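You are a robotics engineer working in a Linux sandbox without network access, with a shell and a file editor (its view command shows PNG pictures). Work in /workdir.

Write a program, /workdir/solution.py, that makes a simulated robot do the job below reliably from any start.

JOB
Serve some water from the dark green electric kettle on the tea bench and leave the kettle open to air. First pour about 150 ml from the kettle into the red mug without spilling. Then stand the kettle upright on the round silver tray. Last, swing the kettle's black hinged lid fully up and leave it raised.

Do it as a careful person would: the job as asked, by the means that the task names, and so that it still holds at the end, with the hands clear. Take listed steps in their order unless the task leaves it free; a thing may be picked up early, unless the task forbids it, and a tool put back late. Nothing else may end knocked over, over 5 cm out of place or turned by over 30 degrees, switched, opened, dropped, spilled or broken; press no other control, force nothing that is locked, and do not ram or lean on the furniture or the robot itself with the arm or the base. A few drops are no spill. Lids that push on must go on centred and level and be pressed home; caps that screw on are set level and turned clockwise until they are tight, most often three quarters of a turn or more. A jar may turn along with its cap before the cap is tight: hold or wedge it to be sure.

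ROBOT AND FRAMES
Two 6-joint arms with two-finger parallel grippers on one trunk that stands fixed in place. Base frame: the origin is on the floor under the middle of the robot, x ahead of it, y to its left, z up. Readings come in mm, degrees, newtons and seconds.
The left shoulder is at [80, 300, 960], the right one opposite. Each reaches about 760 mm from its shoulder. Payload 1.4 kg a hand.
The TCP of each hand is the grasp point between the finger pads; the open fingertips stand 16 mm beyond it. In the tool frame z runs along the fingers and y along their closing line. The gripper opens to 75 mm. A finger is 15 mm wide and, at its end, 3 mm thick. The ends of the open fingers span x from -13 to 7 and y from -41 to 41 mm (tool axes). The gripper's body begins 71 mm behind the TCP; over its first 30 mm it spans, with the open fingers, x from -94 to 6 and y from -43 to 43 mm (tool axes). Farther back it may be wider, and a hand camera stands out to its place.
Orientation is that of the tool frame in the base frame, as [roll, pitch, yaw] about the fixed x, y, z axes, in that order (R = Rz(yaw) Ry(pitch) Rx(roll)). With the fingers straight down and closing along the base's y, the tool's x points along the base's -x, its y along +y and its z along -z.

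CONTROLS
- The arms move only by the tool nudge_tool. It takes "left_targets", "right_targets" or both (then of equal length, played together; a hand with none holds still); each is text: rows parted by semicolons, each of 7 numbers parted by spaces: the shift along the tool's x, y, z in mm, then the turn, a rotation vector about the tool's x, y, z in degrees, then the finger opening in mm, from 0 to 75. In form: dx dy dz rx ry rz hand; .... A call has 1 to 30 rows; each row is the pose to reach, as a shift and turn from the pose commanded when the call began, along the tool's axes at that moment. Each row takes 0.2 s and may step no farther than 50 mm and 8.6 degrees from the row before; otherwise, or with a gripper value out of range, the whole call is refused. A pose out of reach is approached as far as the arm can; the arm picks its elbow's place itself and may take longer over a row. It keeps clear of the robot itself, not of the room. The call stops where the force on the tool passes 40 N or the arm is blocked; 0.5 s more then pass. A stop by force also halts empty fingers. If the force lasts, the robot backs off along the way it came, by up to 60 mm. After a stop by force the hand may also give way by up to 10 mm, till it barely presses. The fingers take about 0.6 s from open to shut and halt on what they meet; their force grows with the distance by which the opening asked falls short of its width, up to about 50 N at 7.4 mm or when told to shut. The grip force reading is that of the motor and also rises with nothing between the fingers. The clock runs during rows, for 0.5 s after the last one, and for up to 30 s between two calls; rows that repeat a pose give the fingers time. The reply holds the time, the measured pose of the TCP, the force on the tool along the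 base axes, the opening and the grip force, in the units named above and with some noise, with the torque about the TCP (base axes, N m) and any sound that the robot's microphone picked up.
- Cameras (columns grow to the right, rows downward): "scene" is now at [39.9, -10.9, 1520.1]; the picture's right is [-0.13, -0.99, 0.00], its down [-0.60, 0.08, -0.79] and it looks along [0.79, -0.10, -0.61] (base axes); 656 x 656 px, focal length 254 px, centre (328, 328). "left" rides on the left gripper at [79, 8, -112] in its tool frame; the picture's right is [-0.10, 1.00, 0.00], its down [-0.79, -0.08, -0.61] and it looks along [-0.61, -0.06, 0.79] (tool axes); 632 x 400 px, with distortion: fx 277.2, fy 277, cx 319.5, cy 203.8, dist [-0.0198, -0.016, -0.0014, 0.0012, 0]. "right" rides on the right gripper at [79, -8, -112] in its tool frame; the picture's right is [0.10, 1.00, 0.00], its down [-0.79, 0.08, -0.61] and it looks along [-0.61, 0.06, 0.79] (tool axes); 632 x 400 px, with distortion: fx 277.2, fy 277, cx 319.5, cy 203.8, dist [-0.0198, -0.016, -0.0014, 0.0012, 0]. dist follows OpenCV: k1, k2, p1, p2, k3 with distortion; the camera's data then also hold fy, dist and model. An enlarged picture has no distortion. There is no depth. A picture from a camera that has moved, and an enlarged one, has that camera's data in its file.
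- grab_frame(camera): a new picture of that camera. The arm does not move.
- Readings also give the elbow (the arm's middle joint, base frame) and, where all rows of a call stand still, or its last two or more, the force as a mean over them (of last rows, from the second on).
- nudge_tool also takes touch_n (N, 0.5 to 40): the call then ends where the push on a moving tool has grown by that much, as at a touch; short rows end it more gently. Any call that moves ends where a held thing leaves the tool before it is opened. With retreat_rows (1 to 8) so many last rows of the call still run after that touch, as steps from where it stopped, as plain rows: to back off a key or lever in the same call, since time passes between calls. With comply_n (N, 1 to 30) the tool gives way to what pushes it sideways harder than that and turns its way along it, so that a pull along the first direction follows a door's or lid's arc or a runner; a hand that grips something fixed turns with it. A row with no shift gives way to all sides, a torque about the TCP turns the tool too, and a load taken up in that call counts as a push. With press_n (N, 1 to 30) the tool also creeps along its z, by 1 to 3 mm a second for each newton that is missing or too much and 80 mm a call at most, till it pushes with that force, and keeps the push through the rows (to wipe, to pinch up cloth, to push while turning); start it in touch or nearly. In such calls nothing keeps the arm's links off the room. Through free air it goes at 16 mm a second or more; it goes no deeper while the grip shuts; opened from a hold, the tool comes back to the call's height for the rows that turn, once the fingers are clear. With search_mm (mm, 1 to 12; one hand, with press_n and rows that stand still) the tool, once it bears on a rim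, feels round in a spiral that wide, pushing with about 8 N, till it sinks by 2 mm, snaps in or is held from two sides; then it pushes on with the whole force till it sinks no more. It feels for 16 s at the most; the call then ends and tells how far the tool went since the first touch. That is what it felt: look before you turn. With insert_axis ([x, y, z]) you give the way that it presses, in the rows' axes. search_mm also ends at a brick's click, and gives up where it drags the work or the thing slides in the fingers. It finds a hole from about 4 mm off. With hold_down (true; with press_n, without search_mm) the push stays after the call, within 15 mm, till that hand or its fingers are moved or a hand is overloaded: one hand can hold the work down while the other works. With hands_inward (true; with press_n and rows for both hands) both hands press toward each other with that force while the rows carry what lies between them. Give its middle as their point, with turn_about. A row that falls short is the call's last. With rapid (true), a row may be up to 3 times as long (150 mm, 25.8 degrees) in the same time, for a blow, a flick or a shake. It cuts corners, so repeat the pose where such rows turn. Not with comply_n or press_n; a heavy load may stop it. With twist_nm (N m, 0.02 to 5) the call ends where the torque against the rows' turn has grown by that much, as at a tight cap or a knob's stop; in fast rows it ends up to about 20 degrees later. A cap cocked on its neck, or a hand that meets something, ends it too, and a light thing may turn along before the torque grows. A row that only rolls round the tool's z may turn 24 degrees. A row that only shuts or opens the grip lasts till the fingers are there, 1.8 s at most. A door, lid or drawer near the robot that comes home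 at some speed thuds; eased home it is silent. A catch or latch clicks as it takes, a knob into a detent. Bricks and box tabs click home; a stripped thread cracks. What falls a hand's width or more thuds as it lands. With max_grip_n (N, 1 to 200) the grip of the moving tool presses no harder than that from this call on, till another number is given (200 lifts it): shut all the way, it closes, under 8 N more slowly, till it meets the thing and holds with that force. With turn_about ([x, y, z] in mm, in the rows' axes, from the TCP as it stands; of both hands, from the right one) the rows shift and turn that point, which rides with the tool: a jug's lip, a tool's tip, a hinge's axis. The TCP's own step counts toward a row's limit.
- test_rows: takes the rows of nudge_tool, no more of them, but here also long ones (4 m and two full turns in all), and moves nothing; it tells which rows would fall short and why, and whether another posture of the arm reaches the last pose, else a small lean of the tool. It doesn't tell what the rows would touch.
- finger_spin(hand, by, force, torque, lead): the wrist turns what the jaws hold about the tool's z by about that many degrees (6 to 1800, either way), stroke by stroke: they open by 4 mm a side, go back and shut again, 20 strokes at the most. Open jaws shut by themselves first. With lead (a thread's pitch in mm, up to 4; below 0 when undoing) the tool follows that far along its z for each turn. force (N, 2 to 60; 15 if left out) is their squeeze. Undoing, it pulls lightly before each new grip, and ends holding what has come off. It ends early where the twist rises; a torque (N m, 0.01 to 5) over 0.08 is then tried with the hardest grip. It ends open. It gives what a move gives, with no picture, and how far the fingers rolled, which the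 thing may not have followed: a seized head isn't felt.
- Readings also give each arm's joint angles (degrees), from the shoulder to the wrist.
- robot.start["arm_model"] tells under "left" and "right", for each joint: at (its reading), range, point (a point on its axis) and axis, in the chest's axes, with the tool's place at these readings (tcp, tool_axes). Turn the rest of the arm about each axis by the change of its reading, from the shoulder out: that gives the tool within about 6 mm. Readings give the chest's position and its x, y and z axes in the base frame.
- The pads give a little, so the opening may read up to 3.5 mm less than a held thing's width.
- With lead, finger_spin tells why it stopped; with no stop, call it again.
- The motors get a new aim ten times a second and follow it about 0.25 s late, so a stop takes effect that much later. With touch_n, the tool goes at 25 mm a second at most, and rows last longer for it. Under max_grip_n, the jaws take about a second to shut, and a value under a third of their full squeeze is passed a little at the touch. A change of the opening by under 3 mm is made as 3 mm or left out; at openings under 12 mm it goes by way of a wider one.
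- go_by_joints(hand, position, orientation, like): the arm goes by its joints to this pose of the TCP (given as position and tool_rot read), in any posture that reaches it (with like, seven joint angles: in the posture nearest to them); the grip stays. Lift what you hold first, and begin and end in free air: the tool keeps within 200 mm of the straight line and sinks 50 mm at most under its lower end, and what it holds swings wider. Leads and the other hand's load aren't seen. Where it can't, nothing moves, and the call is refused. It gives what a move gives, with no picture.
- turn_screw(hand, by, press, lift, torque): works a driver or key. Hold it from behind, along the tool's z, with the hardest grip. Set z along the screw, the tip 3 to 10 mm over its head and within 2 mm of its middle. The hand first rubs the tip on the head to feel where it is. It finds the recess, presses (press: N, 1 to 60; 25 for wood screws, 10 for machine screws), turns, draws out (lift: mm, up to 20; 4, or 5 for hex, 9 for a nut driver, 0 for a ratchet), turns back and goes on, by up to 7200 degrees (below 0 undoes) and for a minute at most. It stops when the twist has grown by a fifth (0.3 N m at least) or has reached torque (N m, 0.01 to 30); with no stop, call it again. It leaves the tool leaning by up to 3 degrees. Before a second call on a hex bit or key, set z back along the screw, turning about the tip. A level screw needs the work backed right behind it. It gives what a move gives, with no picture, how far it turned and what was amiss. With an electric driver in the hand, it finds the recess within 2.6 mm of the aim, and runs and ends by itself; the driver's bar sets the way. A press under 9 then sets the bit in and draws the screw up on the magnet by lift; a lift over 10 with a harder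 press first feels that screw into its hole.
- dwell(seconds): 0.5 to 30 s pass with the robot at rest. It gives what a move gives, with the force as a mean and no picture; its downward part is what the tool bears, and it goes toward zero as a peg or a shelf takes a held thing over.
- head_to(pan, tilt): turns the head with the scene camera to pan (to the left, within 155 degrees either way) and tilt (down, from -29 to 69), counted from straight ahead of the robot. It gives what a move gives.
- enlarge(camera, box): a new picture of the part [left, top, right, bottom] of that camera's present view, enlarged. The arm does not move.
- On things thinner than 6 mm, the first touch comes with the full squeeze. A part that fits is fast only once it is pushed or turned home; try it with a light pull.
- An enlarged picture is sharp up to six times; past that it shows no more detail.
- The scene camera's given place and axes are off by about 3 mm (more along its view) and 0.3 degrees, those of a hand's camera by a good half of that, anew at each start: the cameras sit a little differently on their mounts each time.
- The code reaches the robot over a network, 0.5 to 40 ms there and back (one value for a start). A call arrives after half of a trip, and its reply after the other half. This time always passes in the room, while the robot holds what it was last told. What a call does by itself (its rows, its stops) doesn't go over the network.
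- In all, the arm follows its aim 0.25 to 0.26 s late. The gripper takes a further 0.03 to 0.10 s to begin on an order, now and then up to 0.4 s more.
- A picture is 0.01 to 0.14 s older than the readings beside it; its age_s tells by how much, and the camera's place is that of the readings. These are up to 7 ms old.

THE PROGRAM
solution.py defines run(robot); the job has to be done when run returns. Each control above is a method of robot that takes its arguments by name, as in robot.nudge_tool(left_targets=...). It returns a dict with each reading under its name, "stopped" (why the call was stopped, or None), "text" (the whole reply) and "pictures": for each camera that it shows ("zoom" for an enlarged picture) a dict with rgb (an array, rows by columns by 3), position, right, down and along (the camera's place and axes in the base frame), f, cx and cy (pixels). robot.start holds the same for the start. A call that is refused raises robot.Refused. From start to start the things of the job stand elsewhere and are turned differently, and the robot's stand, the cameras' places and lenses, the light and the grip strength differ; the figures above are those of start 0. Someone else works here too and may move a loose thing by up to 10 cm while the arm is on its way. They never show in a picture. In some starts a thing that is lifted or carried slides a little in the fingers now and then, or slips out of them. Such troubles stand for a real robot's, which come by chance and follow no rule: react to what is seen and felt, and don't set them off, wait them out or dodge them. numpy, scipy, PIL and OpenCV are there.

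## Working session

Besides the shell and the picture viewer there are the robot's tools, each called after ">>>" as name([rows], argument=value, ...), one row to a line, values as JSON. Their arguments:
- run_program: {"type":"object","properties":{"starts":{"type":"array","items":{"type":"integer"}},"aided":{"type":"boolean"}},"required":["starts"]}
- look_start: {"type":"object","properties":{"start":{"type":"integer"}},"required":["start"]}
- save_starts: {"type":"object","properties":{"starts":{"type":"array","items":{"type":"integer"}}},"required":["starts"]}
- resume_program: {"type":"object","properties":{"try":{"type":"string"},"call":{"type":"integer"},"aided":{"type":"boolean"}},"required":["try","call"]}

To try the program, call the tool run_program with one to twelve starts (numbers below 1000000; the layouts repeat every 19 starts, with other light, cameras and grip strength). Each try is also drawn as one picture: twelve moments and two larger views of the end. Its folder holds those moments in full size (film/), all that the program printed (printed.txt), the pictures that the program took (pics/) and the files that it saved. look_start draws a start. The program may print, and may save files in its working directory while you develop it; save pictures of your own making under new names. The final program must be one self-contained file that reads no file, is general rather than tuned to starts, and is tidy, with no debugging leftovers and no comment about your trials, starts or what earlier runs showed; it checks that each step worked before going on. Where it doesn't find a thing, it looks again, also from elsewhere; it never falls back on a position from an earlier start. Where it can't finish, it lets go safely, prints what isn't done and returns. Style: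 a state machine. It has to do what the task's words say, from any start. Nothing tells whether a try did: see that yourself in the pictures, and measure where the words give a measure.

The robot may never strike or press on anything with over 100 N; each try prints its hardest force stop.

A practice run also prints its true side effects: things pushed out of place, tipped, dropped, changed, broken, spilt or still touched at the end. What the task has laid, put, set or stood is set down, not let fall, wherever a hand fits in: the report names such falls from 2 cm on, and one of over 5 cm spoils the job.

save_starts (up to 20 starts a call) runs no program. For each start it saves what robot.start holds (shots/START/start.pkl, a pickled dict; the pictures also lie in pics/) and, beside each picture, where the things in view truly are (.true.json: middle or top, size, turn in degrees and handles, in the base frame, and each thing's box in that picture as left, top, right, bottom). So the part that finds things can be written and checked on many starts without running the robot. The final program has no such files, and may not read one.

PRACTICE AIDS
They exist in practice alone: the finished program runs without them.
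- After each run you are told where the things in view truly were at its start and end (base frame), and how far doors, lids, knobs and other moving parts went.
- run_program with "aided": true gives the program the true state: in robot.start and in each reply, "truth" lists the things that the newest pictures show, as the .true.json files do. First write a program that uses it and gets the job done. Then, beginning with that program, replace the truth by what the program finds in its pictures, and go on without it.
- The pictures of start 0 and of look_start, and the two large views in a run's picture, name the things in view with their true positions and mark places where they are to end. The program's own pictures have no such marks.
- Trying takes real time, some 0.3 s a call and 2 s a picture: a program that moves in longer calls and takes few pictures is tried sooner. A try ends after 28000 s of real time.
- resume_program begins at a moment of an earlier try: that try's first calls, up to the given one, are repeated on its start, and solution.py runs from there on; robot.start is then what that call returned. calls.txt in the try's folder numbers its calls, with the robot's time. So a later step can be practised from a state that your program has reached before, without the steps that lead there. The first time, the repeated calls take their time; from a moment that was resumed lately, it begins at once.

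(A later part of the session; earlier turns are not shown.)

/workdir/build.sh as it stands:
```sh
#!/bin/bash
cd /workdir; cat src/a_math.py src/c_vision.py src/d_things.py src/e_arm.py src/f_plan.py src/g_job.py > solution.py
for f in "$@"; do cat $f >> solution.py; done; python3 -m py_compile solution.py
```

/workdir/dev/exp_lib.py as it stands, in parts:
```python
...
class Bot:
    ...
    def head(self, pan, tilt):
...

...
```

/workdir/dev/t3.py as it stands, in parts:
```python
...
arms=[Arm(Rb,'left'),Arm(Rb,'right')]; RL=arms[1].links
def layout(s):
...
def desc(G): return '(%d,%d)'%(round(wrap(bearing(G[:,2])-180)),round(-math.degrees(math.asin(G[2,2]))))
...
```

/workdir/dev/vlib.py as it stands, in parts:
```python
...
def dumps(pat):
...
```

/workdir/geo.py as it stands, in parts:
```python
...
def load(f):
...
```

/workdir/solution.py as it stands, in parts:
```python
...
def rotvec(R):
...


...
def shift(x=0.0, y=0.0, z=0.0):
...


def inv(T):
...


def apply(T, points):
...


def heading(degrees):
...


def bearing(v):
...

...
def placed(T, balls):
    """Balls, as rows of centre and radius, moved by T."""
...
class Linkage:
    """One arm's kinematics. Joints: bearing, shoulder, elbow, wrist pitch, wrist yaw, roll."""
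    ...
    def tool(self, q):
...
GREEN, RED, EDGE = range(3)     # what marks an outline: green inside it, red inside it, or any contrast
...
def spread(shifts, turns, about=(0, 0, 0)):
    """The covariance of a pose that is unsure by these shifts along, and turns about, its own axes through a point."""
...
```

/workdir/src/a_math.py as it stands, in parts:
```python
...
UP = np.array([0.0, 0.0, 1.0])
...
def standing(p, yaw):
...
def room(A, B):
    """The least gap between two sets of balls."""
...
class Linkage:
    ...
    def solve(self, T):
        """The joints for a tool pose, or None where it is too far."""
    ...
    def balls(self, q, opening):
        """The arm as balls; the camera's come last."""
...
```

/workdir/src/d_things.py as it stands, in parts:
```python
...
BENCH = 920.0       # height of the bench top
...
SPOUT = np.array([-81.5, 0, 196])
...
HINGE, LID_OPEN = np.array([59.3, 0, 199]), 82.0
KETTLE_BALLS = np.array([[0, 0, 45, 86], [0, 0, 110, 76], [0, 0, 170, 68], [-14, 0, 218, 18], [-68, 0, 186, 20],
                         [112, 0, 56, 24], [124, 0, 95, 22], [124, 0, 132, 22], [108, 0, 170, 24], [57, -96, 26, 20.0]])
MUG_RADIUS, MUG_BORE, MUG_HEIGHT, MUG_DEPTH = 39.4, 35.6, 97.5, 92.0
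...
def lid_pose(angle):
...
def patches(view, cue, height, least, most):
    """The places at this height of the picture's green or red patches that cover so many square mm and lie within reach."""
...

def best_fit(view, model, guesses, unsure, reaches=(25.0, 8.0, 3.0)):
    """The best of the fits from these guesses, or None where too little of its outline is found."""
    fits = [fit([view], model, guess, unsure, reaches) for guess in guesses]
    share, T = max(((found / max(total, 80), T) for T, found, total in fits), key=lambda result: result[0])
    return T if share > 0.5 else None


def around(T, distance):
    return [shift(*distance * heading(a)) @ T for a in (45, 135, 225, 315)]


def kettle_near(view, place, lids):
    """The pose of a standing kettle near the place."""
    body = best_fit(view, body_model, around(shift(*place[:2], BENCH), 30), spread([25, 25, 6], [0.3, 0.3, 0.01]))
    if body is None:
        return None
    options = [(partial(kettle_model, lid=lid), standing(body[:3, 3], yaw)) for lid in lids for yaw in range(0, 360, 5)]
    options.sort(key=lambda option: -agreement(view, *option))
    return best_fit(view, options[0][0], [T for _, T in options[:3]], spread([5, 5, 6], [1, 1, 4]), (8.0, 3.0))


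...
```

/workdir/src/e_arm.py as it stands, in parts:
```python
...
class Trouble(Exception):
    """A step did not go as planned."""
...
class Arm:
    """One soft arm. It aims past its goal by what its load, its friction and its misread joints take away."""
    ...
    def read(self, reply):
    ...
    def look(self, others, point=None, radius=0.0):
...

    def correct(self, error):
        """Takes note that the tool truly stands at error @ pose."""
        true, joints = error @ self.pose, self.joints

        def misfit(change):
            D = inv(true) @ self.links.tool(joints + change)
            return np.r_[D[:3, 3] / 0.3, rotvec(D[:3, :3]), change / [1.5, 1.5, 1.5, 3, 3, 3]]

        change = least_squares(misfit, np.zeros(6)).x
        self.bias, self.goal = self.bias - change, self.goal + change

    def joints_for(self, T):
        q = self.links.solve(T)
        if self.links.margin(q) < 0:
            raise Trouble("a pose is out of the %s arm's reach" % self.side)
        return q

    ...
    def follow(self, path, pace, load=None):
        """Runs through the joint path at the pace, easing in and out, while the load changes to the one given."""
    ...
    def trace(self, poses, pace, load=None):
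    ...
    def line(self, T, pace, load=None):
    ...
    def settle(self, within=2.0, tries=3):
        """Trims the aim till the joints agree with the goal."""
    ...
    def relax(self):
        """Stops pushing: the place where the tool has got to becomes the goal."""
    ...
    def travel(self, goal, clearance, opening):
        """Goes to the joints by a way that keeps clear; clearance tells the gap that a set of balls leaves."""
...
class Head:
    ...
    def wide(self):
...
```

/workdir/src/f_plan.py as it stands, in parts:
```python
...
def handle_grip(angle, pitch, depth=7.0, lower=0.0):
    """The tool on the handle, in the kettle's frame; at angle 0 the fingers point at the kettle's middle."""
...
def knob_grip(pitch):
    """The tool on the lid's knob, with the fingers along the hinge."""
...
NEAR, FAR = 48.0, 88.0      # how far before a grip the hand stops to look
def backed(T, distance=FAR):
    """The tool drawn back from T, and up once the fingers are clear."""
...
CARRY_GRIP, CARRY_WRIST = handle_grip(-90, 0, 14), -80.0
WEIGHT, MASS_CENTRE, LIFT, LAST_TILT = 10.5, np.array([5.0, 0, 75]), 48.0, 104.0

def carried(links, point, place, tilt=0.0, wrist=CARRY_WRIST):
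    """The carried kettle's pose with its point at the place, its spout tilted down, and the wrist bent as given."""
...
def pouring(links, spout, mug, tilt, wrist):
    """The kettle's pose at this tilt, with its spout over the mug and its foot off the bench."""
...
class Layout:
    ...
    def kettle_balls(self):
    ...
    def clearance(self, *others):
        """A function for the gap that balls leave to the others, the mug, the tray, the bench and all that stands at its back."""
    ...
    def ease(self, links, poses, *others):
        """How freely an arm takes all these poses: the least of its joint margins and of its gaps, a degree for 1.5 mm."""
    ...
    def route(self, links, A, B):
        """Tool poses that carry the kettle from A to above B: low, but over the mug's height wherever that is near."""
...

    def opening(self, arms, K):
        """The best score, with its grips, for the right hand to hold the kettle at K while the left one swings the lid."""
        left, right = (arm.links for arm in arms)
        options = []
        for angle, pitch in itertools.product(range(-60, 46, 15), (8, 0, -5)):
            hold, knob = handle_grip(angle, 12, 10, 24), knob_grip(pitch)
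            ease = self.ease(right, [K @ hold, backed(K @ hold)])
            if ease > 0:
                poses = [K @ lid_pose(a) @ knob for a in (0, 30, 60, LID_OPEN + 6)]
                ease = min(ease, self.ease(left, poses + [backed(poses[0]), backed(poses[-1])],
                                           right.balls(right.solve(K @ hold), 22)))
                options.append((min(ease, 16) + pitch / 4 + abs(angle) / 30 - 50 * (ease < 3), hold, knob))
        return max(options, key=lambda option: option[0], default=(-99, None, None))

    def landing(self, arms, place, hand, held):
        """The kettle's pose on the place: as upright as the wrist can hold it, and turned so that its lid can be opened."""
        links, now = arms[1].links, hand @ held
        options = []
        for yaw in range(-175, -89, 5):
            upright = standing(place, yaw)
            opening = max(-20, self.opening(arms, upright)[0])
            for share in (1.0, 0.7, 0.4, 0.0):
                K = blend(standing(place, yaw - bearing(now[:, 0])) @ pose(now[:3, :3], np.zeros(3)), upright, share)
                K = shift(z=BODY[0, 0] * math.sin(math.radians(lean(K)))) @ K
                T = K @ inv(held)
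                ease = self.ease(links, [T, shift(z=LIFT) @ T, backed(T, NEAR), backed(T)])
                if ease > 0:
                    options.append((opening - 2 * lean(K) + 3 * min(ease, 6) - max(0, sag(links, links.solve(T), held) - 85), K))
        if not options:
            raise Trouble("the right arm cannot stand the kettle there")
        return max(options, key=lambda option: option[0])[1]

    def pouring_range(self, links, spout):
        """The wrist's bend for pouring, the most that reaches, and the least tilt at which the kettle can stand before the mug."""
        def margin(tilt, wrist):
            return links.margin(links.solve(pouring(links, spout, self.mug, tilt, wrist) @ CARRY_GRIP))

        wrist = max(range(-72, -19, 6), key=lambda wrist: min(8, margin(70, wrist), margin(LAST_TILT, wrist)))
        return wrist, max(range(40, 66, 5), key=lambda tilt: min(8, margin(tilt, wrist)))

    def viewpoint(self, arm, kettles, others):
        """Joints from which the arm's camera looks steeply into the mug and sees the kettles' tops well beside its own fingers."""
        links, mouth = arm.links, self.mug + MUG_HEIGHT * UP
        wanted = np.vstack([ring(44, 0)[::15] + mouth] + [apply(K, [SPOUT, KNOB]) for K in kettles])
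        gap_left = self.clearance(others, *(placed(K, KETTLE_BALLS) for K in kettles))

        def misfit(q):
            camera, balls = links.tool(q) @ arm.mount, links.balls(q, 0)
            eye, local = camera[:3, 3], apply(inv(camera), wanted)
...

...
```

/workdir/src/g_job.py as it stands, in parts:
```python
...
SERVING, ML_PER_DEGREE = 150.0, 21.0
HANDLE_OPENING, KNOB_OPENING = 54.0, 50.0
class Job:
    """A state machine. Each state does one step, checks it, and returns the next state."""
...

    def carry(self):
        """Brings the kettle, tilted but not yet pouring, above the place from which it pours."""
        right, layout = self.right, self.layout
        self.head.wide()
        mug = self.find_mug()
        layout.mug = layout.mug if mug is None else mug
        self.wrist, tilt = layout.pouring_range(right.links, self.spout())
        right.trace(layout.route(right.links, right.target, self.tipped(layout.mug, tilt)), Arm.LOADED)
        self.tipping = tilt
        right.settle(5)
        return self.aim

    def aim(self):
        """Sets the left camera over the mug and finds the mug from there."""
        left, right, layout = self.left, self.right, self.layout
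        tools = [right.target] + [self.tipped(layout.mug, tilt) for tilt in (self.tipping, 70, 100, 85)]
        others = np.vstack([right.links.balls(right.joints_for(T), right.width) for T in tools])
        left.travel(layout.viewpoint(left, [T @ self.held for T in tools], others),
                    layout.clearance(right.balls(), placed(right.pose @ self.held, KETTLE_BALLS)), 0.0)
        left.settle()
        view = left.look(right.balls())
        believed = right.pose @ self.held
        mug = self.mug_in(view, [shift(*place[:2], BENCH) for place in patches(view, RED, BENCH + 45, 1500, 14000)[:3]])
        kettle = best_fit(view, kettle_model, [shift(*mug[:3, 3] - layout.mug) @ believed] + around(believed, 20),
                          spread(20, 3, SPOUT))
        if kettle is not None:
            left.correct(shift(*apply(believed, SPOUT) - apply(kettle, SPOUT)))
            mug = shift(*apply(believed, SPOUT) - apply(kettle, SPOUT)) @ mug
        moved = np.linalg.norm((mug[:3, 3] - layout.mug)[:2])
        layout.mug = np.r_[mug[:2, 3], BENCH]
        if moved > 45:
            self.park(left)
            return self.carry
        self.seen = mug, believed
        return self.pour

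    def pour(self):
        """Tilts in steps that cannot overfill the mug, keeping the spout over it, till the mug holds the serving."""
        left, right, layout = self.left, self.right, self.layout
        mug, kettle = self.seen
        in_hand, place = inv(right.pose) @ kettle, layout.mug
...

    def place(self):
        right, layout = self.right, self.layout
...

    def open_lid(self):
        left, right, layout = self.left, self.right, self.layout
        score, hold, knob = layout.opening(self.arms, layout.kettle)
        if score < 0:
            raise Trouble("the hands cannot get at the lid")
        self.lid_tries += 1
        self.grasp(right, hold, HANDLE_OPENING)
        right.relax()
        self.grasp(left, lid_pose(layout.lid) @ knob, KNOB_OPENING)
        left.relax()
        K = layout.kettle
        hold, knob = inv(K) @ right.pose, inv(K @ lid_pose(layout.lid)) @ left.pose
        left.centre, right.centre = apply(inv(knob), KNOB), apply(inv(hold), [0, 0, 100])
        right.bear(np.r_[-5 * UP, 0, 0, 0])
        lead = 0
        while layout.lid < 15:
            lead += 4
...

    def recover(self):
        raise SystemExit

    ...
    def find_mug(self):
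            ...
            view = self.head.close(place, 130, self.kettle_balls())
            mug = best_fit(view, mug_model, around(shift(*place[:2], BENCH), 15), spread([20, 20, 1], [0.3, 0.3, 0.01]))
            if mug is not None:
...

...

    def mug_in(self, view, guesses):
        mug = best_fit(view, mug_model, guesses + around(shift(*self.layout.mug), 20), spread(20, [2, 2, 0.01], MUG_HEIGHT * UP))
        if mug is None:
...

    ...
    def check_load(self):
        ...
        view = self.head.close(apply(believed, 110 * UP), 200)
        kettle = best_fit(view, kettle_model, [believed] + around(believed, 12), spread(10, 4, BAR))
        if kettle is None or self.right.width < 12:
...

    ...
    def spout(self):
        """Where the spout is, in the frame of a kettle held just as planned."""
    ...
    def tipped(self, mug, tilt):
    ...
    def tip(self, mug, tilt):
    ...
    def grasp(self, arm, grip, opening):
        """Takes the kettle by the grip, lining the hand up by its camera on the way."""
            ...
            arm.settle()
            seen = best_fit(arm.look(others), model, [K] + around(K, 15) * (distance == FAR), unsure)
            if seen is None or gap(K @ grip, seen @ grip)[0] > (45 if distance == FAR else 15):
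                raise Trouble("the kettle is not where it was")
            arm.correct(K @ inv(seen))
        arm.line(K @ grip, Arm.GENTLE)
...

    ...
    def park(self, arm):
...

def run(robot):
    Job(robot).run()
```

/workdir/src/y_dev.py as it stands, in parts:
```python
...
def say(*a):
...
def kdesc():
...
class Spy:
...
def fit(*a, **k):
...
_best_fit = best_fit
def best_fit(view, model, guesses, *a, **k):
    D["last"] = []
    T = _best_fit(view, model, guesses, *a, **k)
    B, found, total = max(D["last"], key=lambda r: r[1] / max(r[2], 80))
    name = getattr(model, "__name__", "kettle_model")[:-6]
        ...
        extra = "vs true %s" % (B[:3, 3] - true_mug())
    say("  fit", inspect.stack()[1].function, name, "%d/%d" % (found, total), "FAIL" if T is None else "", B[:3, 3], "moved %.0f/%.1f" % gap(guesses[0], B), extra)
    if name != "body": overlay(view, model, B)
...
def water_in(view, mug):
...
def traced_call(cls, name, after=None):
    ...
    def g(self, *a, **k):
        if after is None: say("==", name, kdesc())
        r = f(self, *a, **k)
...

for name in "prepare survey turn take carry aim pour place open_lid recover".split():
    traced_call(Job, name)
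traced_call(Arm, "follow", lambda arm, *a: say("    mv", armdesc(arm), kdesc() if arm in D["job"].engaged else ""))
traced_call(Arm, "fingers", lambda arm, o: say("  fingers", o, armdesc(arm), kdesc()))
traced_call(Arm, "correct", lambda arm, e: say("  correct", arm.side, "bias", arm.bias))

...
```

```bash
cd /workdir && cat > dev/t11.py <<'E'
__name__='x'
exec(open('/workdir/dev/t3.py').read())
LL=arms[0].links
for s in (1,2,7,9,12,14):
    w=layout(s)
    for yaw in (-150,-140,-130):
        K=standing(w.tray+4*UP,yaw); o='%d %d:'%(s,yaw)
        for a in (-90,-75,-60,-45):
            hold=handle_grip(a,12,14,24); e=w.ease(RL,[K@hold,backed(K@hold)])
            o+=' | a%d e%d'%(a,e)
            if e<0: continue
            rb=RL.balls(RL.solve(K@hold),22); knob=knob_grip(0)
            qs=[LL.solve(K@lid_pose(l)@knob) for l in (0,20,50,90,105)]+[LL.solve(backed(K@knob))]
            o+=' '+','.join('x' if q is None else '%d'%room(LL.balls(q,22),rb) for q in qs)
        print(o,' m',[int(LL.margin(q)) for q in qs])
E
python3 dev/t11.py
```

```text
1 -150: | a-90 e-99 | a-75 e-45 | a-60 e10 66,58,40,-12,-38,109 | a-45 e17 79,70,51,2,-23,126  m [52, 52, 57, 28, 12, 47]
1 -140: | a-90 e-54 | a-75 e10 53,46,29,-19,-43,76 | a-60 e17 66,58,40,-12,-38,109 | a-45 e17 79,70,51,2,-23,126  m [57, 55, 56, 28, 13, 62]
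1 -130: | a-90 e3 40,34,17,-37,-62,45 | a-75 e17 53,46,29,-19,-43,76 | a-60 e17 66,58,40,-12,-38,109 | a-45 e17 79,70,51,2,-23,126  m [60, 56, 53, 28, 13, 71]
2 -150: | a-90 e-99 | a-75 e-20 | a-60 e13 66,58,40,-12,-38,109 | a-45 e17 79,70,51,2,-23,126  m [36, 36, 42, 28, 12, 51]
2 -140: | a-90 e-29 | a-75 e12 53,46,29,-19,-43,76 | a-60 e17 66,58,40,-12,-38,109 | a-45 e17 79,70,51,2,-23,126  m [42, 40, 41, 28, 13, 63]
2 -130: | a-90 e11 40,34,17,-28,-57,45 | a-75 e17 53,46,29,-19,-43,76 | a-60 e17 66,58,40,-12,-38,109 | a-45 e17 79,70,51,2,-23,126  m [45, 40, 36, 28, 13, 67]
7 -150: | a-90 e-99 | a-75 e-99 | a-60 e16 x,58,40,-12,-38,109 | a-45 e17 x,70,51,2,-23,126  m [-99, 0, 20, 28, 12, 34]
7 -140: | a-90 e-99 | a-75 e14 53,46,29,-19,-43,76 | a-60 e17 66,58,40,-12,-38,109 | a-45 e17 79,70,51,2,-23,126  m [15, 14, 22, 28, 12, 46]
7 -130: | a-90 e13 40,34,17,-28,-56,45 | a-75 e17 53,46,29,-19,-43,76 | a-60 e17 66,58,40,-12,-38,109 | a-45 e17 79,70,51,2,-23,126  m [23, 19, 18, 28, 12, 53]
9 -150: | a-90 e-99 | a-75 e-62 | a-60 e-42 | a-45 e-6  m [23, 19, 18, 28, 12, 53]
9 -140: | a-90 e-64 | a-75 e-44 | a-60 e-11 | a-45 e13 79,70,51,2,-23,126  m [61, 64, 65, 28, 13, 53]
9 -130: | a-90 e-46 | a-75 e-15 | a-60 e12 66,58,40,-12,-38,109 | a-45 e17 79,70,51,2,-23,126  m [59, 64, 68, 28, 13, 51]
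12 -150: | a-90 e-99 | a-75 e10 x,x,29,-19,-43,76 | a-60 e17 x,x,40,-12,-38,109 | a-45 e17 x,x,51,2,-23,126  m [-99, -99, 7, 28, 12, 36]
12 -140: | a-90 e10 40,34,17,-34,-62,45 | a-75 e17 53,46,29,-19,-43,76 | a-60 e17 66,58,40,-12,-38,109 | a-45 e17 79,70,51,2,-23,126  m [6, 0, 3, 20, 13, 45]
12 -130: | a-90 e17 40,34,x,x,-48,45 | a-75 e17 53,46,x,x,-43,76 | a-60 e17 66,58,x,x,-38,109 | a-45 e17 79,70,x,x,-23,126  m [13, 1, -99, -99, 3, 49]
14 -150: | a-90 e-61 | a-75 e-50 | a-60 e-36 | a-45 e-9  m [13, 1, -99, -99, 3, 49]
14 -140: | a-90 e-51 | a-75 e-37 | a-60 e-10 | a-45 e13 79,70,51,2,-23,126  m [66, 70, 68, 28, 13, 56]
14 -130: | a-90 e-37 | a-75 e-8 | a-60 e14 66,58,40,-12,-38,109 | a-45 e17 79,70,51,2,-23,126  m [66, 71, 68, 28, 13, 56]
```

```bash
cd /workdir && cp -r src src_028 && python3 - <<'E'
s=open('src/d_things.py').read()
a=s.index('def best_fit('); b=s.index('def kettle_near(')
s=s[:a]+'''def best_fit(view, model, guesses, unsure, reaches=(25.0, 8.0, 3.0)):
    """The best of the fits from these guesses, or None where too little of its outline is found."""
    fits = []
    for guess in guesses:
        fits.append(fit([view], model, guess, unsure, reaches))
        if fits[-1][1] > 0.8 * max(fits[-1][2], 120):
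            break
    T, found, total = max(fits, key=lambda result: result[1] - 0.35 * result[2])
    return T if found > 0.5 * max(total, 80) else None


def around(T, distance):
    """The pose, and the same shifted to six sides."""
    return [T] + [shift(*distance * (heading(a) + 0.5 * (-1) ** (a // 60) * UP)) @ T for a in range(0, 360, 60)]


'''+s[b:]
open('src/d_things.py','w').write(s)

s=open('src/e_arm.py').read()
a=s.index('    def correct('); b=s.index('    def joints_for(')
s=s[:a]+'''    def correct(self, seen, true, turn=1.0):
        """Takes note that what its camera saw at one pose truly has another; the seen turn is unsure by so many degrees."""
        joints, thing = self.joints, inv(self.pose) @ seen

        def misfit(change):
            D = inv(true) @ self.links.tool(joints + change) @ thing
            return np.r_[D[:3, 3] / 0.3, rotvec(D[:3, :3]) / turn, change / [1.5, 1.5, 1.5, 3, 3, 3]]

        change = least_squares(misfit, np.zeros(6)).x
        self.bias, self.goal = self.bias - change, self.goal + change

'''+s[b:]
open('src/e_arm.py','w').write(s)

s=open('src/f_plan.py').read()
a=s.index('    def pouring_range('); b=s.index('    def viewpoint(')
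s=s[:a]+'''    def pouring_wrist(self, links, spout):
        """The wrist's bend for pouring: the most that reaches all tilts."""
        def margin(wrist):
            return min(8, *(links.margin(links.solve(pouring(links, spout, self.mug, tilt, wrist) @ CARRY_GRIP))
                            for tilt in (FIRST_TILT, 70, LAST_TILT)))

        return max(range(-72, -19, 6), key=margin)

'''+s[b:]
s=s.replace('''WEIGHT, MASS_CENTRE, LIFT, LAST_TILT = 10.5, np.array([5.0, 0, 75]), 48.0, 104.0''','''WEIGHT, MASS_CENTRE, LIFT = 10.5, np.array([5.0, 0, 75]), 48.0
FIRST_TILT, LAST_TILT = 52.0, 104.0''')
a=s.index('    def opening('); b=s.index('    def landing(')
s=s[:a]+'''    def opening(self, arms, K):
        """The best score, with its grips, for the right hand to hold the kettle at K while the left one lifts the lid."""
        left, right = (arm.links for arm in arms)
        options = []
        for angle, pitch in itertools.product(range(-75, -29, 15), (8, 0, -5)):
            hold, knob = handle_grip(angle, 12, 14, 24), knob_grip(pitch)
            ease = self.ease(right, [K @ hold, backed(K @ hold)])
            if ease > 0:
                poses = [K @ lid_pose(a) @ knob for a in (0, 30, 60, LID_OPEN + 12)]
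                ease = min(ease, self.ease(left, poses[2:] + [backed(poses[-1])]),
                           self.ease(left, poses[:2] + [backed(poses[0])], right.balls(right.solve(K @ hold), 22)))
                options.append((min(ease, 12) + pitch / 4 - angle / 6 - 50 * (ease < 3), hold, knob))
        return max(options, key=lambda option: option[0], default=(-99, None, None))

'''+s[b:]
open('src/f_plan.py','w').write(s)

s=open('src/g_job.py').read()
a=s.index('    def carry('); b=s.index('    def place(')
s=s[:a]+'''    def carry(self):
        """Brings the kettle, tilted but not yet pouring, above the place from which it pours."""
        right, layout = self.right, self.layout
        self.mug_moved()
        self.wrist = layout.pouring_wrist(right.links, self.spout())
        right.trace(layout.route(right.links, right.target, self.tipped(layout.mug, FIRST_TILT)), Arm.LOADED)
        right.settle(5)
        return self.aim

    def aim(self):
        """Sets the left camera where it sees into the mug, and lines it up by the mug."""
        left, right, layout = self.left, self.right, self.layout
        tools = [right.target] + [self.tipped(layout.mug, tilt) for tilt in (FIRST_TILT, 75, 100)]
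        others = np.vstack([right.links.balls(right.joints_for(T), right.width) for T in tools])
        viewpoint = layout.viewpoint(left, [T @ self.held for T in tools[1:]], np.vstack([others, self.kettle_balls()]))
        left.travel(viewpoint, layout.clearance(right.balls(), self.kettle_balls()), 0.0)
        left.settle()
        if self.mug_moved():
            self.park(left)
            return self.carry
        mug, mouth = shift(*layout.mug), shift(z=MUG_HEIGHT)
        view = left.look(right.balls())
        reds = sorted(patches(view, RED, BENCH + 45, 1500, 14000), key=lambda place: np.linalg.norm(place - layout.mug))
        view = left.look(right.balls(), (reds + [layout.mug])[0], 130)
        seen = self.mug_in(view, [shift(*place[:2], BENCH) for place in reds[:1]] + around(mug, 30))
        left.correct(seen @ mouth, mug @ mouth, 10.0)
        left.follow([viewpoint], Arm.GENTLE)
        return self.pour

    def pour(self):
        """Tilts in steps that cannot overfill the mug, keeping the spout over it, till the mug holds the serving."""
        left, right, layout = self.left, self.right, self.layout
        mug, in_hand, place = shift(*layout.mug), self.held, layout.mug
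        self.tipping = FIRST_TILT
        right.line(self.tipped(place, self.tipping), Arm.LOADED)
        right.settle(3)
        for _ in range(120):
            mouth = apply(mug, MUG_HEIGHT * UP)
            view = left.look(right.balls(), (mouth + apply(right.pose @ in_hand, [-20, 0, 160])) / 2, 160)
            mug = self.mug_in(view, around(mug, 25))
            kettle = best_fit(view, kettle_model, around(right.pose @ in_hand, 25), spread(10, 3, SPOUT))
            if kettle is None:
                raise Trouble("the kettle is not seen over the mug")
            in_hand = inv(right.pose) @ kettle
            view.balls = np.vstack([view.balls, placed(kettle, KETTLE_BALLS[2:4])])
            least, most = water_in(view, mug)
            self.water = max(self.water, least)
            if self.water > SERVING - 6 or self.tipping >= LAST_TILT:
                break
            wanted = apply(right.target @ self.held, SPOUT) - place - MUG_HEIGHT * UP
            miss = wanted - (apply(kettle, SPOUT) - apply(mug, MUG_HEIGHT * UP))
            place = place + 0.8 * miss
            step = max(min(8, 60 - self.tipping), np.clip(0.75 * (SERVING - most) / ML_PER_DEGREE, 0.3, 2))
            self.tip(place, self.tipping + step * (np.linalg.norm(miss) < 9))
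            if self.tipping > 60:
                right.read(self.robot.dwell(seconds=2.5))
        self.served = self.water > SERVING - 20
        self.tip(place, FIRST_TILT)
        self.tipping = None
        self.park(left)
        return self.place

'''+s[b:]
a=s.index('    def open_lid('); b=s.index('    def recover(')
s=s[:a]+'''    def open_lid(self):
        left, right, layout = self.left, self.right, self.layout
        score, hold, knob = layout.opening(self.arms, layout.kettle)
        if score < 0:
            raise Trouble("the hands cannot get at the lid")
        self.lid_tries += 1
        self.grasp(right, hold, HANDLE_OPENING)
        right.relax()
        self.grasp(left, lid_pose(layout.lid) @ knob, KNOB_OPENING)
        left.relax()
        return self.unlatch

    def unlatch(self):
        raise SystemExit

'''+s[b:]
s=s.replace('''    def mug_in(self, view, guesses):
        mug = best_fit(view, mug_model, guesses + around(shift(*self.layout.mug), 20), spread(20, [2, 2, 0.01], MUG_HEIGHT * UP))''','''    def mug_moved(self):
        self.head.wide()
        before, now = self.layout.mug, self.find_mug()
        if now is not None and np.linalg.norm(now - before) > 12:
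            self.layout.mug = now
        return self.layout.mug is not before

    def mug_in(self, view, guesses):
        mug = best_fit(view, mug_model, guesses, spread(20, [2, 2, 0.01], MUG_HEIGHT * UP))''')
s=s.replace("spread([20, 20, 1], [0.3, 0.3, 0.01])","spread([20, 20, 6], [0.3, 0.3, 0.01])")
s=s.replace("[believed] + around(believed, 12)","around(believed, 15)")
s=s.replace("[K] + around(K, 15) * (distance == FAR), unsure)","around(K, 15 if distance == FAR else 5), unsure)")
s=s.replace("arm.correct(K @ inv(seen))","arm.correct(seen @ grip, K @ grip)")
open('src/g_job.py','w').write(s)

s=open('src/y_dev.py').read()
s=s.replace("key=lambda r: r[1] / max(r[2], 80))","key=lambda r: r[1] - 0.35 * r[2])")
s=s.replace('"%d/%d" % (found, total), "FAIL"','"%d/%d n%d" % (found, total, len(D["last"])), "FAIL"')
s=s.replace('''        if after is None: say("==", name, kdesc())''','''        if after is None: say("==", name, kdesc()); checkpoint(self, name)''')
s=s.replace('for name in "prepare survey turn take carry aim pour place open_lid recover".split():\n    traced_call(Job, name)','for name in "prepare survey turn take carry aim pour place open_lid unlatch swing recover give_up".split():\n    if hasattr(Job, name): traced_call(Job, name)')
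s=s.replace('lambda arm, e: say("  correct"','lambda arm, *e: say("  correct"')
a=s.index('def run(robot):')
s=s[:a]+'''def flat(o):
    if isinstance(o, View): return ("View", {k: getattr(o, k) for k in ("frame", "f", "centre", "size", "balls")})
    return o

def checkpoint(job, name):
    own = lambda o, *skip: {k: flat(v) for k, v in vars(o).items() if k not in ("robot", "links", "arms") + skip}
    D["ckpt"].append(pickle.dumps(dict(state=name, call=D["calls"], truth=D.get("truth"), job=own(job, "left", "right", "head", "layout", "engaged"), engaged=[a.side for a in job.engaged],
        left=own(job.left), right=own(job.right), head=own(job.head), layout=own(job.layout))))

def restored(robot):
    import base64
    c = pickle.loads(base64.b64decode(RESUME))
    def make(cls, d, **more):
        o = cls.__new__(cls)
        for k, v in d.items(): setattr(o, k, make(View, v[1]) if isinstance(v, tuple) and isinstance(v[0], str) and v[0] == "View" else v)
        vars(o).update(more); return o
    arms = tuple(make(Arm, c[s], robot=robot, links=Linkage(s)) for s in ("left", "right"))
    job = make(Job, c["job"], robot=robot, arms=arms, left=arms[0], right=arms[1], head=make(Head, c["head"], robot=robot, arms=arms), layout=make(Layout, c["layout"]),
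               engaged={a for a in arms if a.side in c["engaged"]})
    D["calls"] = c["call"]; D["truth"] = D["truth"] or c["truth"]
    job.prepare = getattr(job, globals().get("RESUME_STATE") or c["state"])
    return job

def run(robot):
    global LOG
    LOG = open("log.txt", "w")
    D.update(calls=0, clock=0, dump=[], ckpt=[])
    job = D["job"] = restored(Spy(robot)) if "RESUME" in globals() else Job(Spy(robot))
    try:
        job.run()
    except SystemExit:
        pass
    except Exception:
        traceback.print_exc(file=LOG); print("CRASH", traceback.format_exc()[-300:])
    say("end", kdesc())
    pickle.dump(D.get("dump"), open("dump.pkl", "wb"))
    pickle.dump(D["ckpt"], open("ckpt.pkl", "wb"))
'''
open('src/y_dev.py','w').write(s)
E
cat > resume.sh <<'E'
#!/bin/bash
# resume.sh RUN STATE[:n] [extra files]
cd /workdir; run=$1; st=$2; shift 2
./build.sh src/y_dev.py "$@"
python3 - $run $st <<'P'
import sys,pickle,base64
name,_,n=sys.argv[2].partition(':')
c=[c for c in pickle.load(open('runs/%s/ckpt.pkl'%sys.argv[1],'rb')) if pickle.loads(c)['state']==name][int(n or 0)]
open('solution.py','a').write('\nRESUME = "%s"\n'%base64.b64encode(c).decode())
print('resume',sys.argv[1],'call',pickle.loads(c)['call'])
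P
E
chmod +x resume.sh; cat > lg <<'E'
#!/bin/bash
# lg RUN [pattern] : short log
grep -v "  mv \|fit mug_in\|fit pour\|kettle_near body\|correct" /workdir/runs/$1/log.txt | grep -E "${2:-.}" | sed -E 's/ +/ /g; s/\[ /[/g; s/dq \[[^]]*\]//; s/load \[[^]]*\]//' | cut -c1-${3:-170}
E
chmod +x lg; ./build.sh src/y_dev.py; python3 - <<'E'
__name__='x'
exec(open('/workdir/dev/t3.py').read())
for s in range(19):
    w=layout(s); o=[]
    for yaw in range(-155,-119,5):
        sc,h,k=w.opening(arms,standing(w.tray+4*UP,yaw)); o.append('%d%s'%(sc,'' if sc<0 else desc(h)[:-4]+',%d)'%-round(math.degrees(math.asin(k[2,2])))))
    T=carried(RL,np.zeros(3),w.tray+LIFT*UP)
    K=w.landing(arms,w.tray+4*UP,T@CARRY_GRIP,inv(CARRY_GRIP))
    print(s,w.pouring_wrist(RL,SPOUT),' '.join(o),'land',round(bearing(K[:,0])))
E
```

```text
0 -72 22(-60,8) 24(-60,8) 24(-75,8) 26(-75,8) 26(-75,8) 26(-75,8) 24(-75,0) 23(-75,-5) land -125
1 -72 21(-45,8) 22(-60,8) 24(-60,8) 24(-75,8) 26(-75,8) 26(-75,8) 26(-75,8) 26(-75,8) land -120
2 -72 22(-60,8) 24(-60,8) 24(-75,8) 26(-75,8) 26(-75,8) 26(-75,8) 26(-75,8) 24(-75,0) land -125
3 -54 20(-45,8) 23(-60,8) 24(-60,8) 24(-75,8) 26(-75,8) 26(-75,8) 26(-75,8) 26(-75,8) land -125
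4 -72 21(-45,8) 22(-60,8) 24(-60,8) 24(-75,8) 26(-75,8) 26(-75,8) 26(-75,8) 26(-75,8) land -120
5 -72 20(-45,8) 21(-45,8) 22(-60,8) 24(-60,8) 24(-75,8) 26(-75,8) 26(-75,8) 26(-75,8) land -120
6 -72 19(-45,8) 21(-45,8) 21(-45,8) 22(-60,8) 24(-60,8) 24(-75,8) 26(-75,8) 26(-75,8) land -115
7 -72 -42 20(-60,-5) 22(-75,-5) 24(-75,0) 24(-75,0) 24(-75,0) 24(-75,0) 23(-75,-5) land -130
8 -72 20(-45,8) 21(-45,8) 22(-60,8) 24(-60,8) 24(-75,8) 26(-75,8) 21(-75,8) -35 land -120
9 -72 17(-30,8) 19(-30,8) 19(-45,8) 21(-45,8) 22(-60,8) 24(-60,8) 24(-75,8) 26(-75,8) land -105
10 -72 22(-60,0) 22(-60,0) 23(-75,0) 24(-75,0) 24(-75,0) 24(-75,0) 24(-75,0) 23(-75,-5) land -130
11 -72 22(-60,8) 24(-60,8) 24(-60,8) 25(-75,8) 26(-75,8) 26(-75,8) 26(-75,8) 25(-75,8) land -125
12 -72 -47 20(-75,-5) 23(-75,-5) 23(-75,-5) 23(-75,-5) 17(-75,-5) -134 -134 land -135
13 -72 18(-30,8) 19(-30,8) 20(-45,8) 21(-45,8) 23(-60,8) 24(-60,8) 26(-75,8) 26(-75,8) land -110
14 -72 17(-30,8) 19(-30,8) 19(-45,8) 21(-45,8) 22(-60,8) 24(-60,8) 24(-75,8) 26(-75,8) land -110
15 -72 21(-45,8) 22(-60,8) 24(-60,8) 24(-75,8) 26(-75,8) 26(-75,8) 26(-75,8) 25(-75,8) land -120
16 -72 21(-45,8) 22(-60,8) 24(-60,8) 24(-75,8) 26(-75,8) 26(-75,8) 26(-75,8) 26(-75,8) land -120
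17 -72 20(-45,8) 21(-45,8) 22(-60,8) 24(-60,8) 24(-75,8) 26(-75,8) 26(-75,8) 25(-75,8) land -115
18 -72 21(-45,8) 22(-60,8) 24(-60,8) 24(-75,8) 26(-75,8) 26(-75,8) 26(-75,8) 26(-75,8) land -120
```

>>> run_program(starts=[2,16,6,0], aided=true)

```text
start 2: the program ran to its end; ended at 220 s after 149 calls; force stops 0; side effects: kettle lid is still touched; kettle is still touched; picture: runs/029_start2/film.png
truly, at the start (base frame, mm): kettle middle [568.0, 227.0, 1018.0], turned -88.0 degrees; mug middle [620.0, -337.0, 969.0], turned -106.0 degrees; serving tray top [572.0, -102.0, 922.0], turned 88.0 degrees; kettle lid middle [568.0, 255.0, 1119.0], turned to -0.0 degrees (shut 0.0, open 82.0); kettle switch middle [472.0, 200.0, 942.0], turned to -0.0 degrees (shut 0.0, open 14.0); serving tray middle [572.0, -102.0, 930.0], turned 88.0 degrees; tokens drawer middle [628.0, -330.0, 764.0], slid to 0.0 (shut 0.0, open 336.0); spoons drawer middle [628.0, 121.0, 764.0], slid to 0.0 (shut 0.0, open 336.0)
truly, at the end (base frame, mm): kettle middle [547.0, -126.0, 1024.0], turned -131.0 degrees; mug middle [620.0, -337.0, 969.0], turned -106.0 degrees; serving tray top [572.0, -102.0, 922.0], turned 88.0 degrees; kettle lid middle [562.0, -111.0, 1127.0], turned to 0.0 degrees (shut 0.0, open 82.0); kettle switch middle [460.0, -78.0, 948.0], turned to 0.0 degrees (shut 0.0, open 14.0); serving tray middle [572.0, -102.0, 930.0], turned 88.0 degrees; tokens drawer middle [628.0, -330.0, 764.0], slid to 0.0 (shut 0.0, open 336.0); tea glass middle [760.0, -380.0, 966.0], turned 150.0 degrees; coffee pot middle [849.0, -139.0, 972.0], turned -80.0 degrees; coffee pot middle [848.0, -265.0, 978.0], turned -85.0 degrees; spoons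 drawer middle [628.0, 121.0, 764.0], slid to 0.0 (shut 0.0, open 336.0)
truly, parts that move: kettle lid turns from 0 (shut) to 82 (open) degrees: -0 at the start, -0 to -0 on the way, 0 at the end; kettle switch turns from 0 (shut) to 14 (open) degrees: -0 at the start, -0 to -0 on the way, 0 at the end; tokens drawer slides from 0 (shut) to 336 (open) mm: 0 at the start, 0 to 0 on the way, 0 at the end; spoons drawer slides from 0 (shut) to 336 (open) mm: 0 at the start, 0 to 0 on the way, 0 at the end; coffee plate dial turns from 0 (shut) to 160 (open) degrees: 0 at the start, 0 to 0 on the way, 0 at the end

start 16: the program ran to its end; ended at 238 s after 160 calls; force stops 0; side effects: kettle lid is still touched; kettle is still touched; picture: runs/029_start16/film.png
truly, at the start (base frame, mm): kettle middle [550.0, 149.0, 1018.0], turned -90.0 degrees; mug middle [531.0, -296.0, 969.0], turned 67.0 degrees; serving tray top [550.0, -60.0, 922.0], turned 0.0 degrees; kettle lid middle [551.0, 177.0, 1119.0], turned to -0.0 degrees (shut 0.0, open 82.0); kettle switch middle [453.0, 125.0, 942.0], turned to -0.0 degrees (shut 0.0, open 14.0); saucer middle [670.0, 280.0, 928.0], turned -115.0 degrees; spoons drawer middle [528.0, 121.0, 764.0], slid to 0.0 (shut 0.0, open 336.0); tokens drawer middle [528.0, -330.0, 764.0], slid to 0.0 (shut 0.0, open 336.0); tea glass middle [660.0, -380.0, 966.0], turned 150.0 degrees
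truly, at the end (base frame, mm): kettle middle [525.0, -87.0, 1022.0], turned -124.0 degrees; mug middle [531.0, -296.0, 969.0], turned 67.0 degrees; serving tray top [550.0, -60.0, 922.0], turned 0.0 degrees; kettle lid middle [540.0, -64.0, 1123.0], turned to 0.0 degrees (shut 0.0, open 82.0); kettle switch middle [431.0, -53.0, 946.0], turned to 0.0 degrees (shut 0.0, open 14.0); serving tray middle [550.0, -60.0, 930.0], turned 0.0 degrees; tea glass middle [660.0, -380.0, 966.0], turned 150.0 degrees; coffee pot middle [749.0, -139.0, 972.0], turned -80.0 degrees; tokens drawer middle [528.0, -330.0, 764.0], slid to 0.0 (shut 0.0, open 336.0); coffee pot middle [748.0, -265.0, 978.0], turned -85.0 degrees; sugar plunger middle [934.0, -100.0, 1138.0], slid to -0.0 (shut 0.0, open 12.0); coffee plunger middle [934.0, 60.0, 1138.0], slid to -0.0 (shut 0.0, open 12.0); spoons drawer middle [528.0, 121.0, 764.0], slid to 0.0 (shut 0.0, open 336.0); steel jug middle [793.0, -406.0, 980.0], turned -160.0 degrees; saucer middle [670.0, 280.0, 928.0], turned -115.0 degrees; coffee cup middle [781.0, 230.0, 948.0], turned -180.0 degrees
truly, parts that move: kettle lid turns from 0 (shut) to 82 (open) degrees: -0 at the start, -0 to -0 on the way, 0 at the end; kettle switch turns from 0 (shut) to 14 (open) degrees: -0 at the start, -0 to -0 on the way, 0 at the end; spoons drawer slides from 0 (shut) to 336 (open) mm: 0 at the start, 0 to 0 on the way, 0 at the end; tokens drawer slides from 0 (shut) to 336 (open) mm: 0 at the start, 0 to 0 on the way, 0 at the end; coffee plate dial turns from 0 (shut) to 160 (open) degrees: 0 at the start, 0 to 0 on the way, 0 at the end; coffee plunger slides from 0 (shut) to 12 (open) mm: -0 at the start, -0 to -0 on the way, -0 at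 the end; sugar plunger slides from 0 (shut) to 12 (open) mm: -0 at the start, -0 to -0 on the way, -0 at the end

start 6: the program ran to its end; ended at 224 s after 158 calls; force stops 0; side effects: kettle lid is still touched; kettle is still touched; picture: runs/029_start6/film.png
truly, at the start (base frame, mm): kettle middle [500.0, 199.0, 1018.0], turned -90.0 degrees; mug middle [473.0, -250.0, 969.0], turned 158.0 degrees; serving tray top [500.0, -10.0, 922.0], turned 0.0 degrees; kettle lid middle [501.0, 227.0, 1119.0], turned to -0.0 degrees (shut 0.0, open 82.0); kettle switch middle [403.0, 175.0, 942.0], turned to -0.0 degrees (shut 0.0, open 14.0); saucer middle [620.0, 330.0, 928.0], turned -115.0 degrees; spoons drawer middle [478.0, 171.0, 764.0], slid to 0.0 (shut 0.0, open 336.0); serving tray middle [500.0, -10.0, 930.0], turned 0.0 degrees; tea glass middle [610.0, -330.0, 966.0], turned 150.0 degrees; tokens drawer middle [478.0, -280.0, 764.0], slid to 0.0 (shut 0.0, open 336.0); coffee cup middle [731.0, 280.0, 948.0], turned -180.0 degrees; coffee pot middle [693.0, 438.0, 972.0], turned -65.0 degrees
truly, at the end (base frame, mm): kettle middle [484.0, -38.0, 1022.0], turned -110.0 degrees; mug middle [473.0, -250.0, 969.0], turned 158.0 degrees; serving tray top [500.0, -10.0, 922.0], turned 0.0 degrees; kettle lid middle [494.0, -12.0, 1123.0], turned to 0.0 degrees (shut 0.0, open 82.0); kettle switch middle [385.0, -28.0, 946.0], turned to 0.0 degrees (shut 0.0, open 14.0); serving tray middle [500.0, -10.0, 930.0], turned 0.0 degrees; tea glass middle [610.0, -330.0, 966.0], turned 150.0 degrees; coffee pot middle [699.0, -89.0, 972.0], turned -80.0 degrees; coffee pot middle [698.0, -215.0, 978.0], turned -85.0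 degrees; tokens drawer middle [478.0, -280.0, 764.0], slid to 0.0 (shut 0.0, open 336.0); steel jug middle [743.0, -356.0, 980.0], turned -160.0 degrees; sugar plunger middle [884.0, -50.0, 1138.0], slid to -0.0 (shut 0.0, open 12.0); coffee plunger middle [884.0, 110.0, 1138.0], slid to -0.0 (shut 0.0, open 12.0); spoons drawer middle [478.0, 171.0, 764.0], slid to 0.0 (shut 0.0, open 336.0); saucer middle [620.0, 330.0, 928.0], turned -115.0 degrees; coffee cup middle [731.0, 280.0, 948.0], turned -180.0 degrees
truly, parts that move: kettle lid turns from 0 (shut) to 82 (open) degrees: -0 at the start, -0 to -0 on the way, 0 at the end; kettle switch turns from 0 (shut) to 14 (open) degrees: -0 at the start, -0 to -0 on the way, 0 at the end; spoons drawer slides from 0 (shut) to 336 (open) mm: 0 at the start, 0 to 0 on the way, 0 at the end; tokens drawer slides from 0 (shut) to 336 (open) mm: 0 at the start, 0 to 0 on the way, 0 at the end; coffee plate dial turns from 0 (shut) to 160 (open) degrees: 0 at the start, 0 to 0 on the way, 0 at the end; coffee plunger slides from 0 (shut) to 12 (open) mm: -0 at the start, -0 to -0 on the way, -0 at the end; sugar plunger slides from 0 (shut) to 12 (open) mm: -0 at the start, -0 to -0 on the way, -0 at the end; mill crank turns from 0 (shut) to 360 (open) degrees: -0 at the start, -0 to -0 on the way, -0 at the end

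start 0: the program ran to its end; ended at 73 s after 51 calls; force stops 0; side effects: kettle is still touched; picture: runs/029_start0/film.png
truly, at the start (base frame, mm): kettle middle [564.0, 151.0, 1018.0], turned -174.0 degrees; mug middle [613.0, -351.0, 969.0], turned 30.0 degrees; serving tray top [531.0, -153.0, 922.0], turned 94.0 degrees; kettle lid middle [592.0, 153.0, 1119.0], turned to -0.0 degrees (shut 0.0, open 82.0); kettle switch middle [531.0, 245.0, 942.0], turned to -0.0 degrees (shut 0.0, open 14.0); serving tray middle [531.0, -153.0, 930.0], turned 94.0 degrees; tokens drawer middle [628.0, -430.0, 764.0], slid to 0.0 (shut 0.0, open 336.0); spoons drawer middle [628.0, 21.0, 764.0], slid to 0.0 (shut 0.0, open 336.0)
truly, at the end (base frame, mm): kettle middle [530.0, 12.0, 1047.0], turned -158.0 degrees; mug middle [613.0, -351.0, 969.0], turned 30.0 degrees; serving tray top [531.0, -153.0, 922.0], turned 94.0 degrees; kettle lid middle [589.0, 1.0, 1132.0], turned to -0.0 degrees (shut 0.0, open 82.0); kettle switch middle [455.0, 106.0, 1013.0], turned to -0.0 degrees (shut 0.0, open 14.0); serving tray middle [531.0, -153.0, 930.0], turned 94.0 degrees; spoons drawer middle [628.0, 21.0, 764.0], slid to 0.0 (shut 0.0, open 336.0); saucer middle [770.0, 180.0, 928.0], turned -115.0 degrees
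truly, parts that move: kettle lid turns from 0 (shut) to 82 (open) degrees: -0 at the start, -0 to -0 on the way, -0 at the end; kettle switch turns from 0 (shut) to 14 (open) degrees: -0 at the start, -0 to -0 on the way, -0 at the end; tokens drawer slides from 0 (shut) to 336 (open) mm: 0 at the start, 0 to 0 on the way, 0 at the end; spoons drawer slides from 0 (shut) to 336 (open) mm: 0 at the start, 0 to 0 on the way, 0 at the end
Trouble in take: the kettle is not seen in the hand
```

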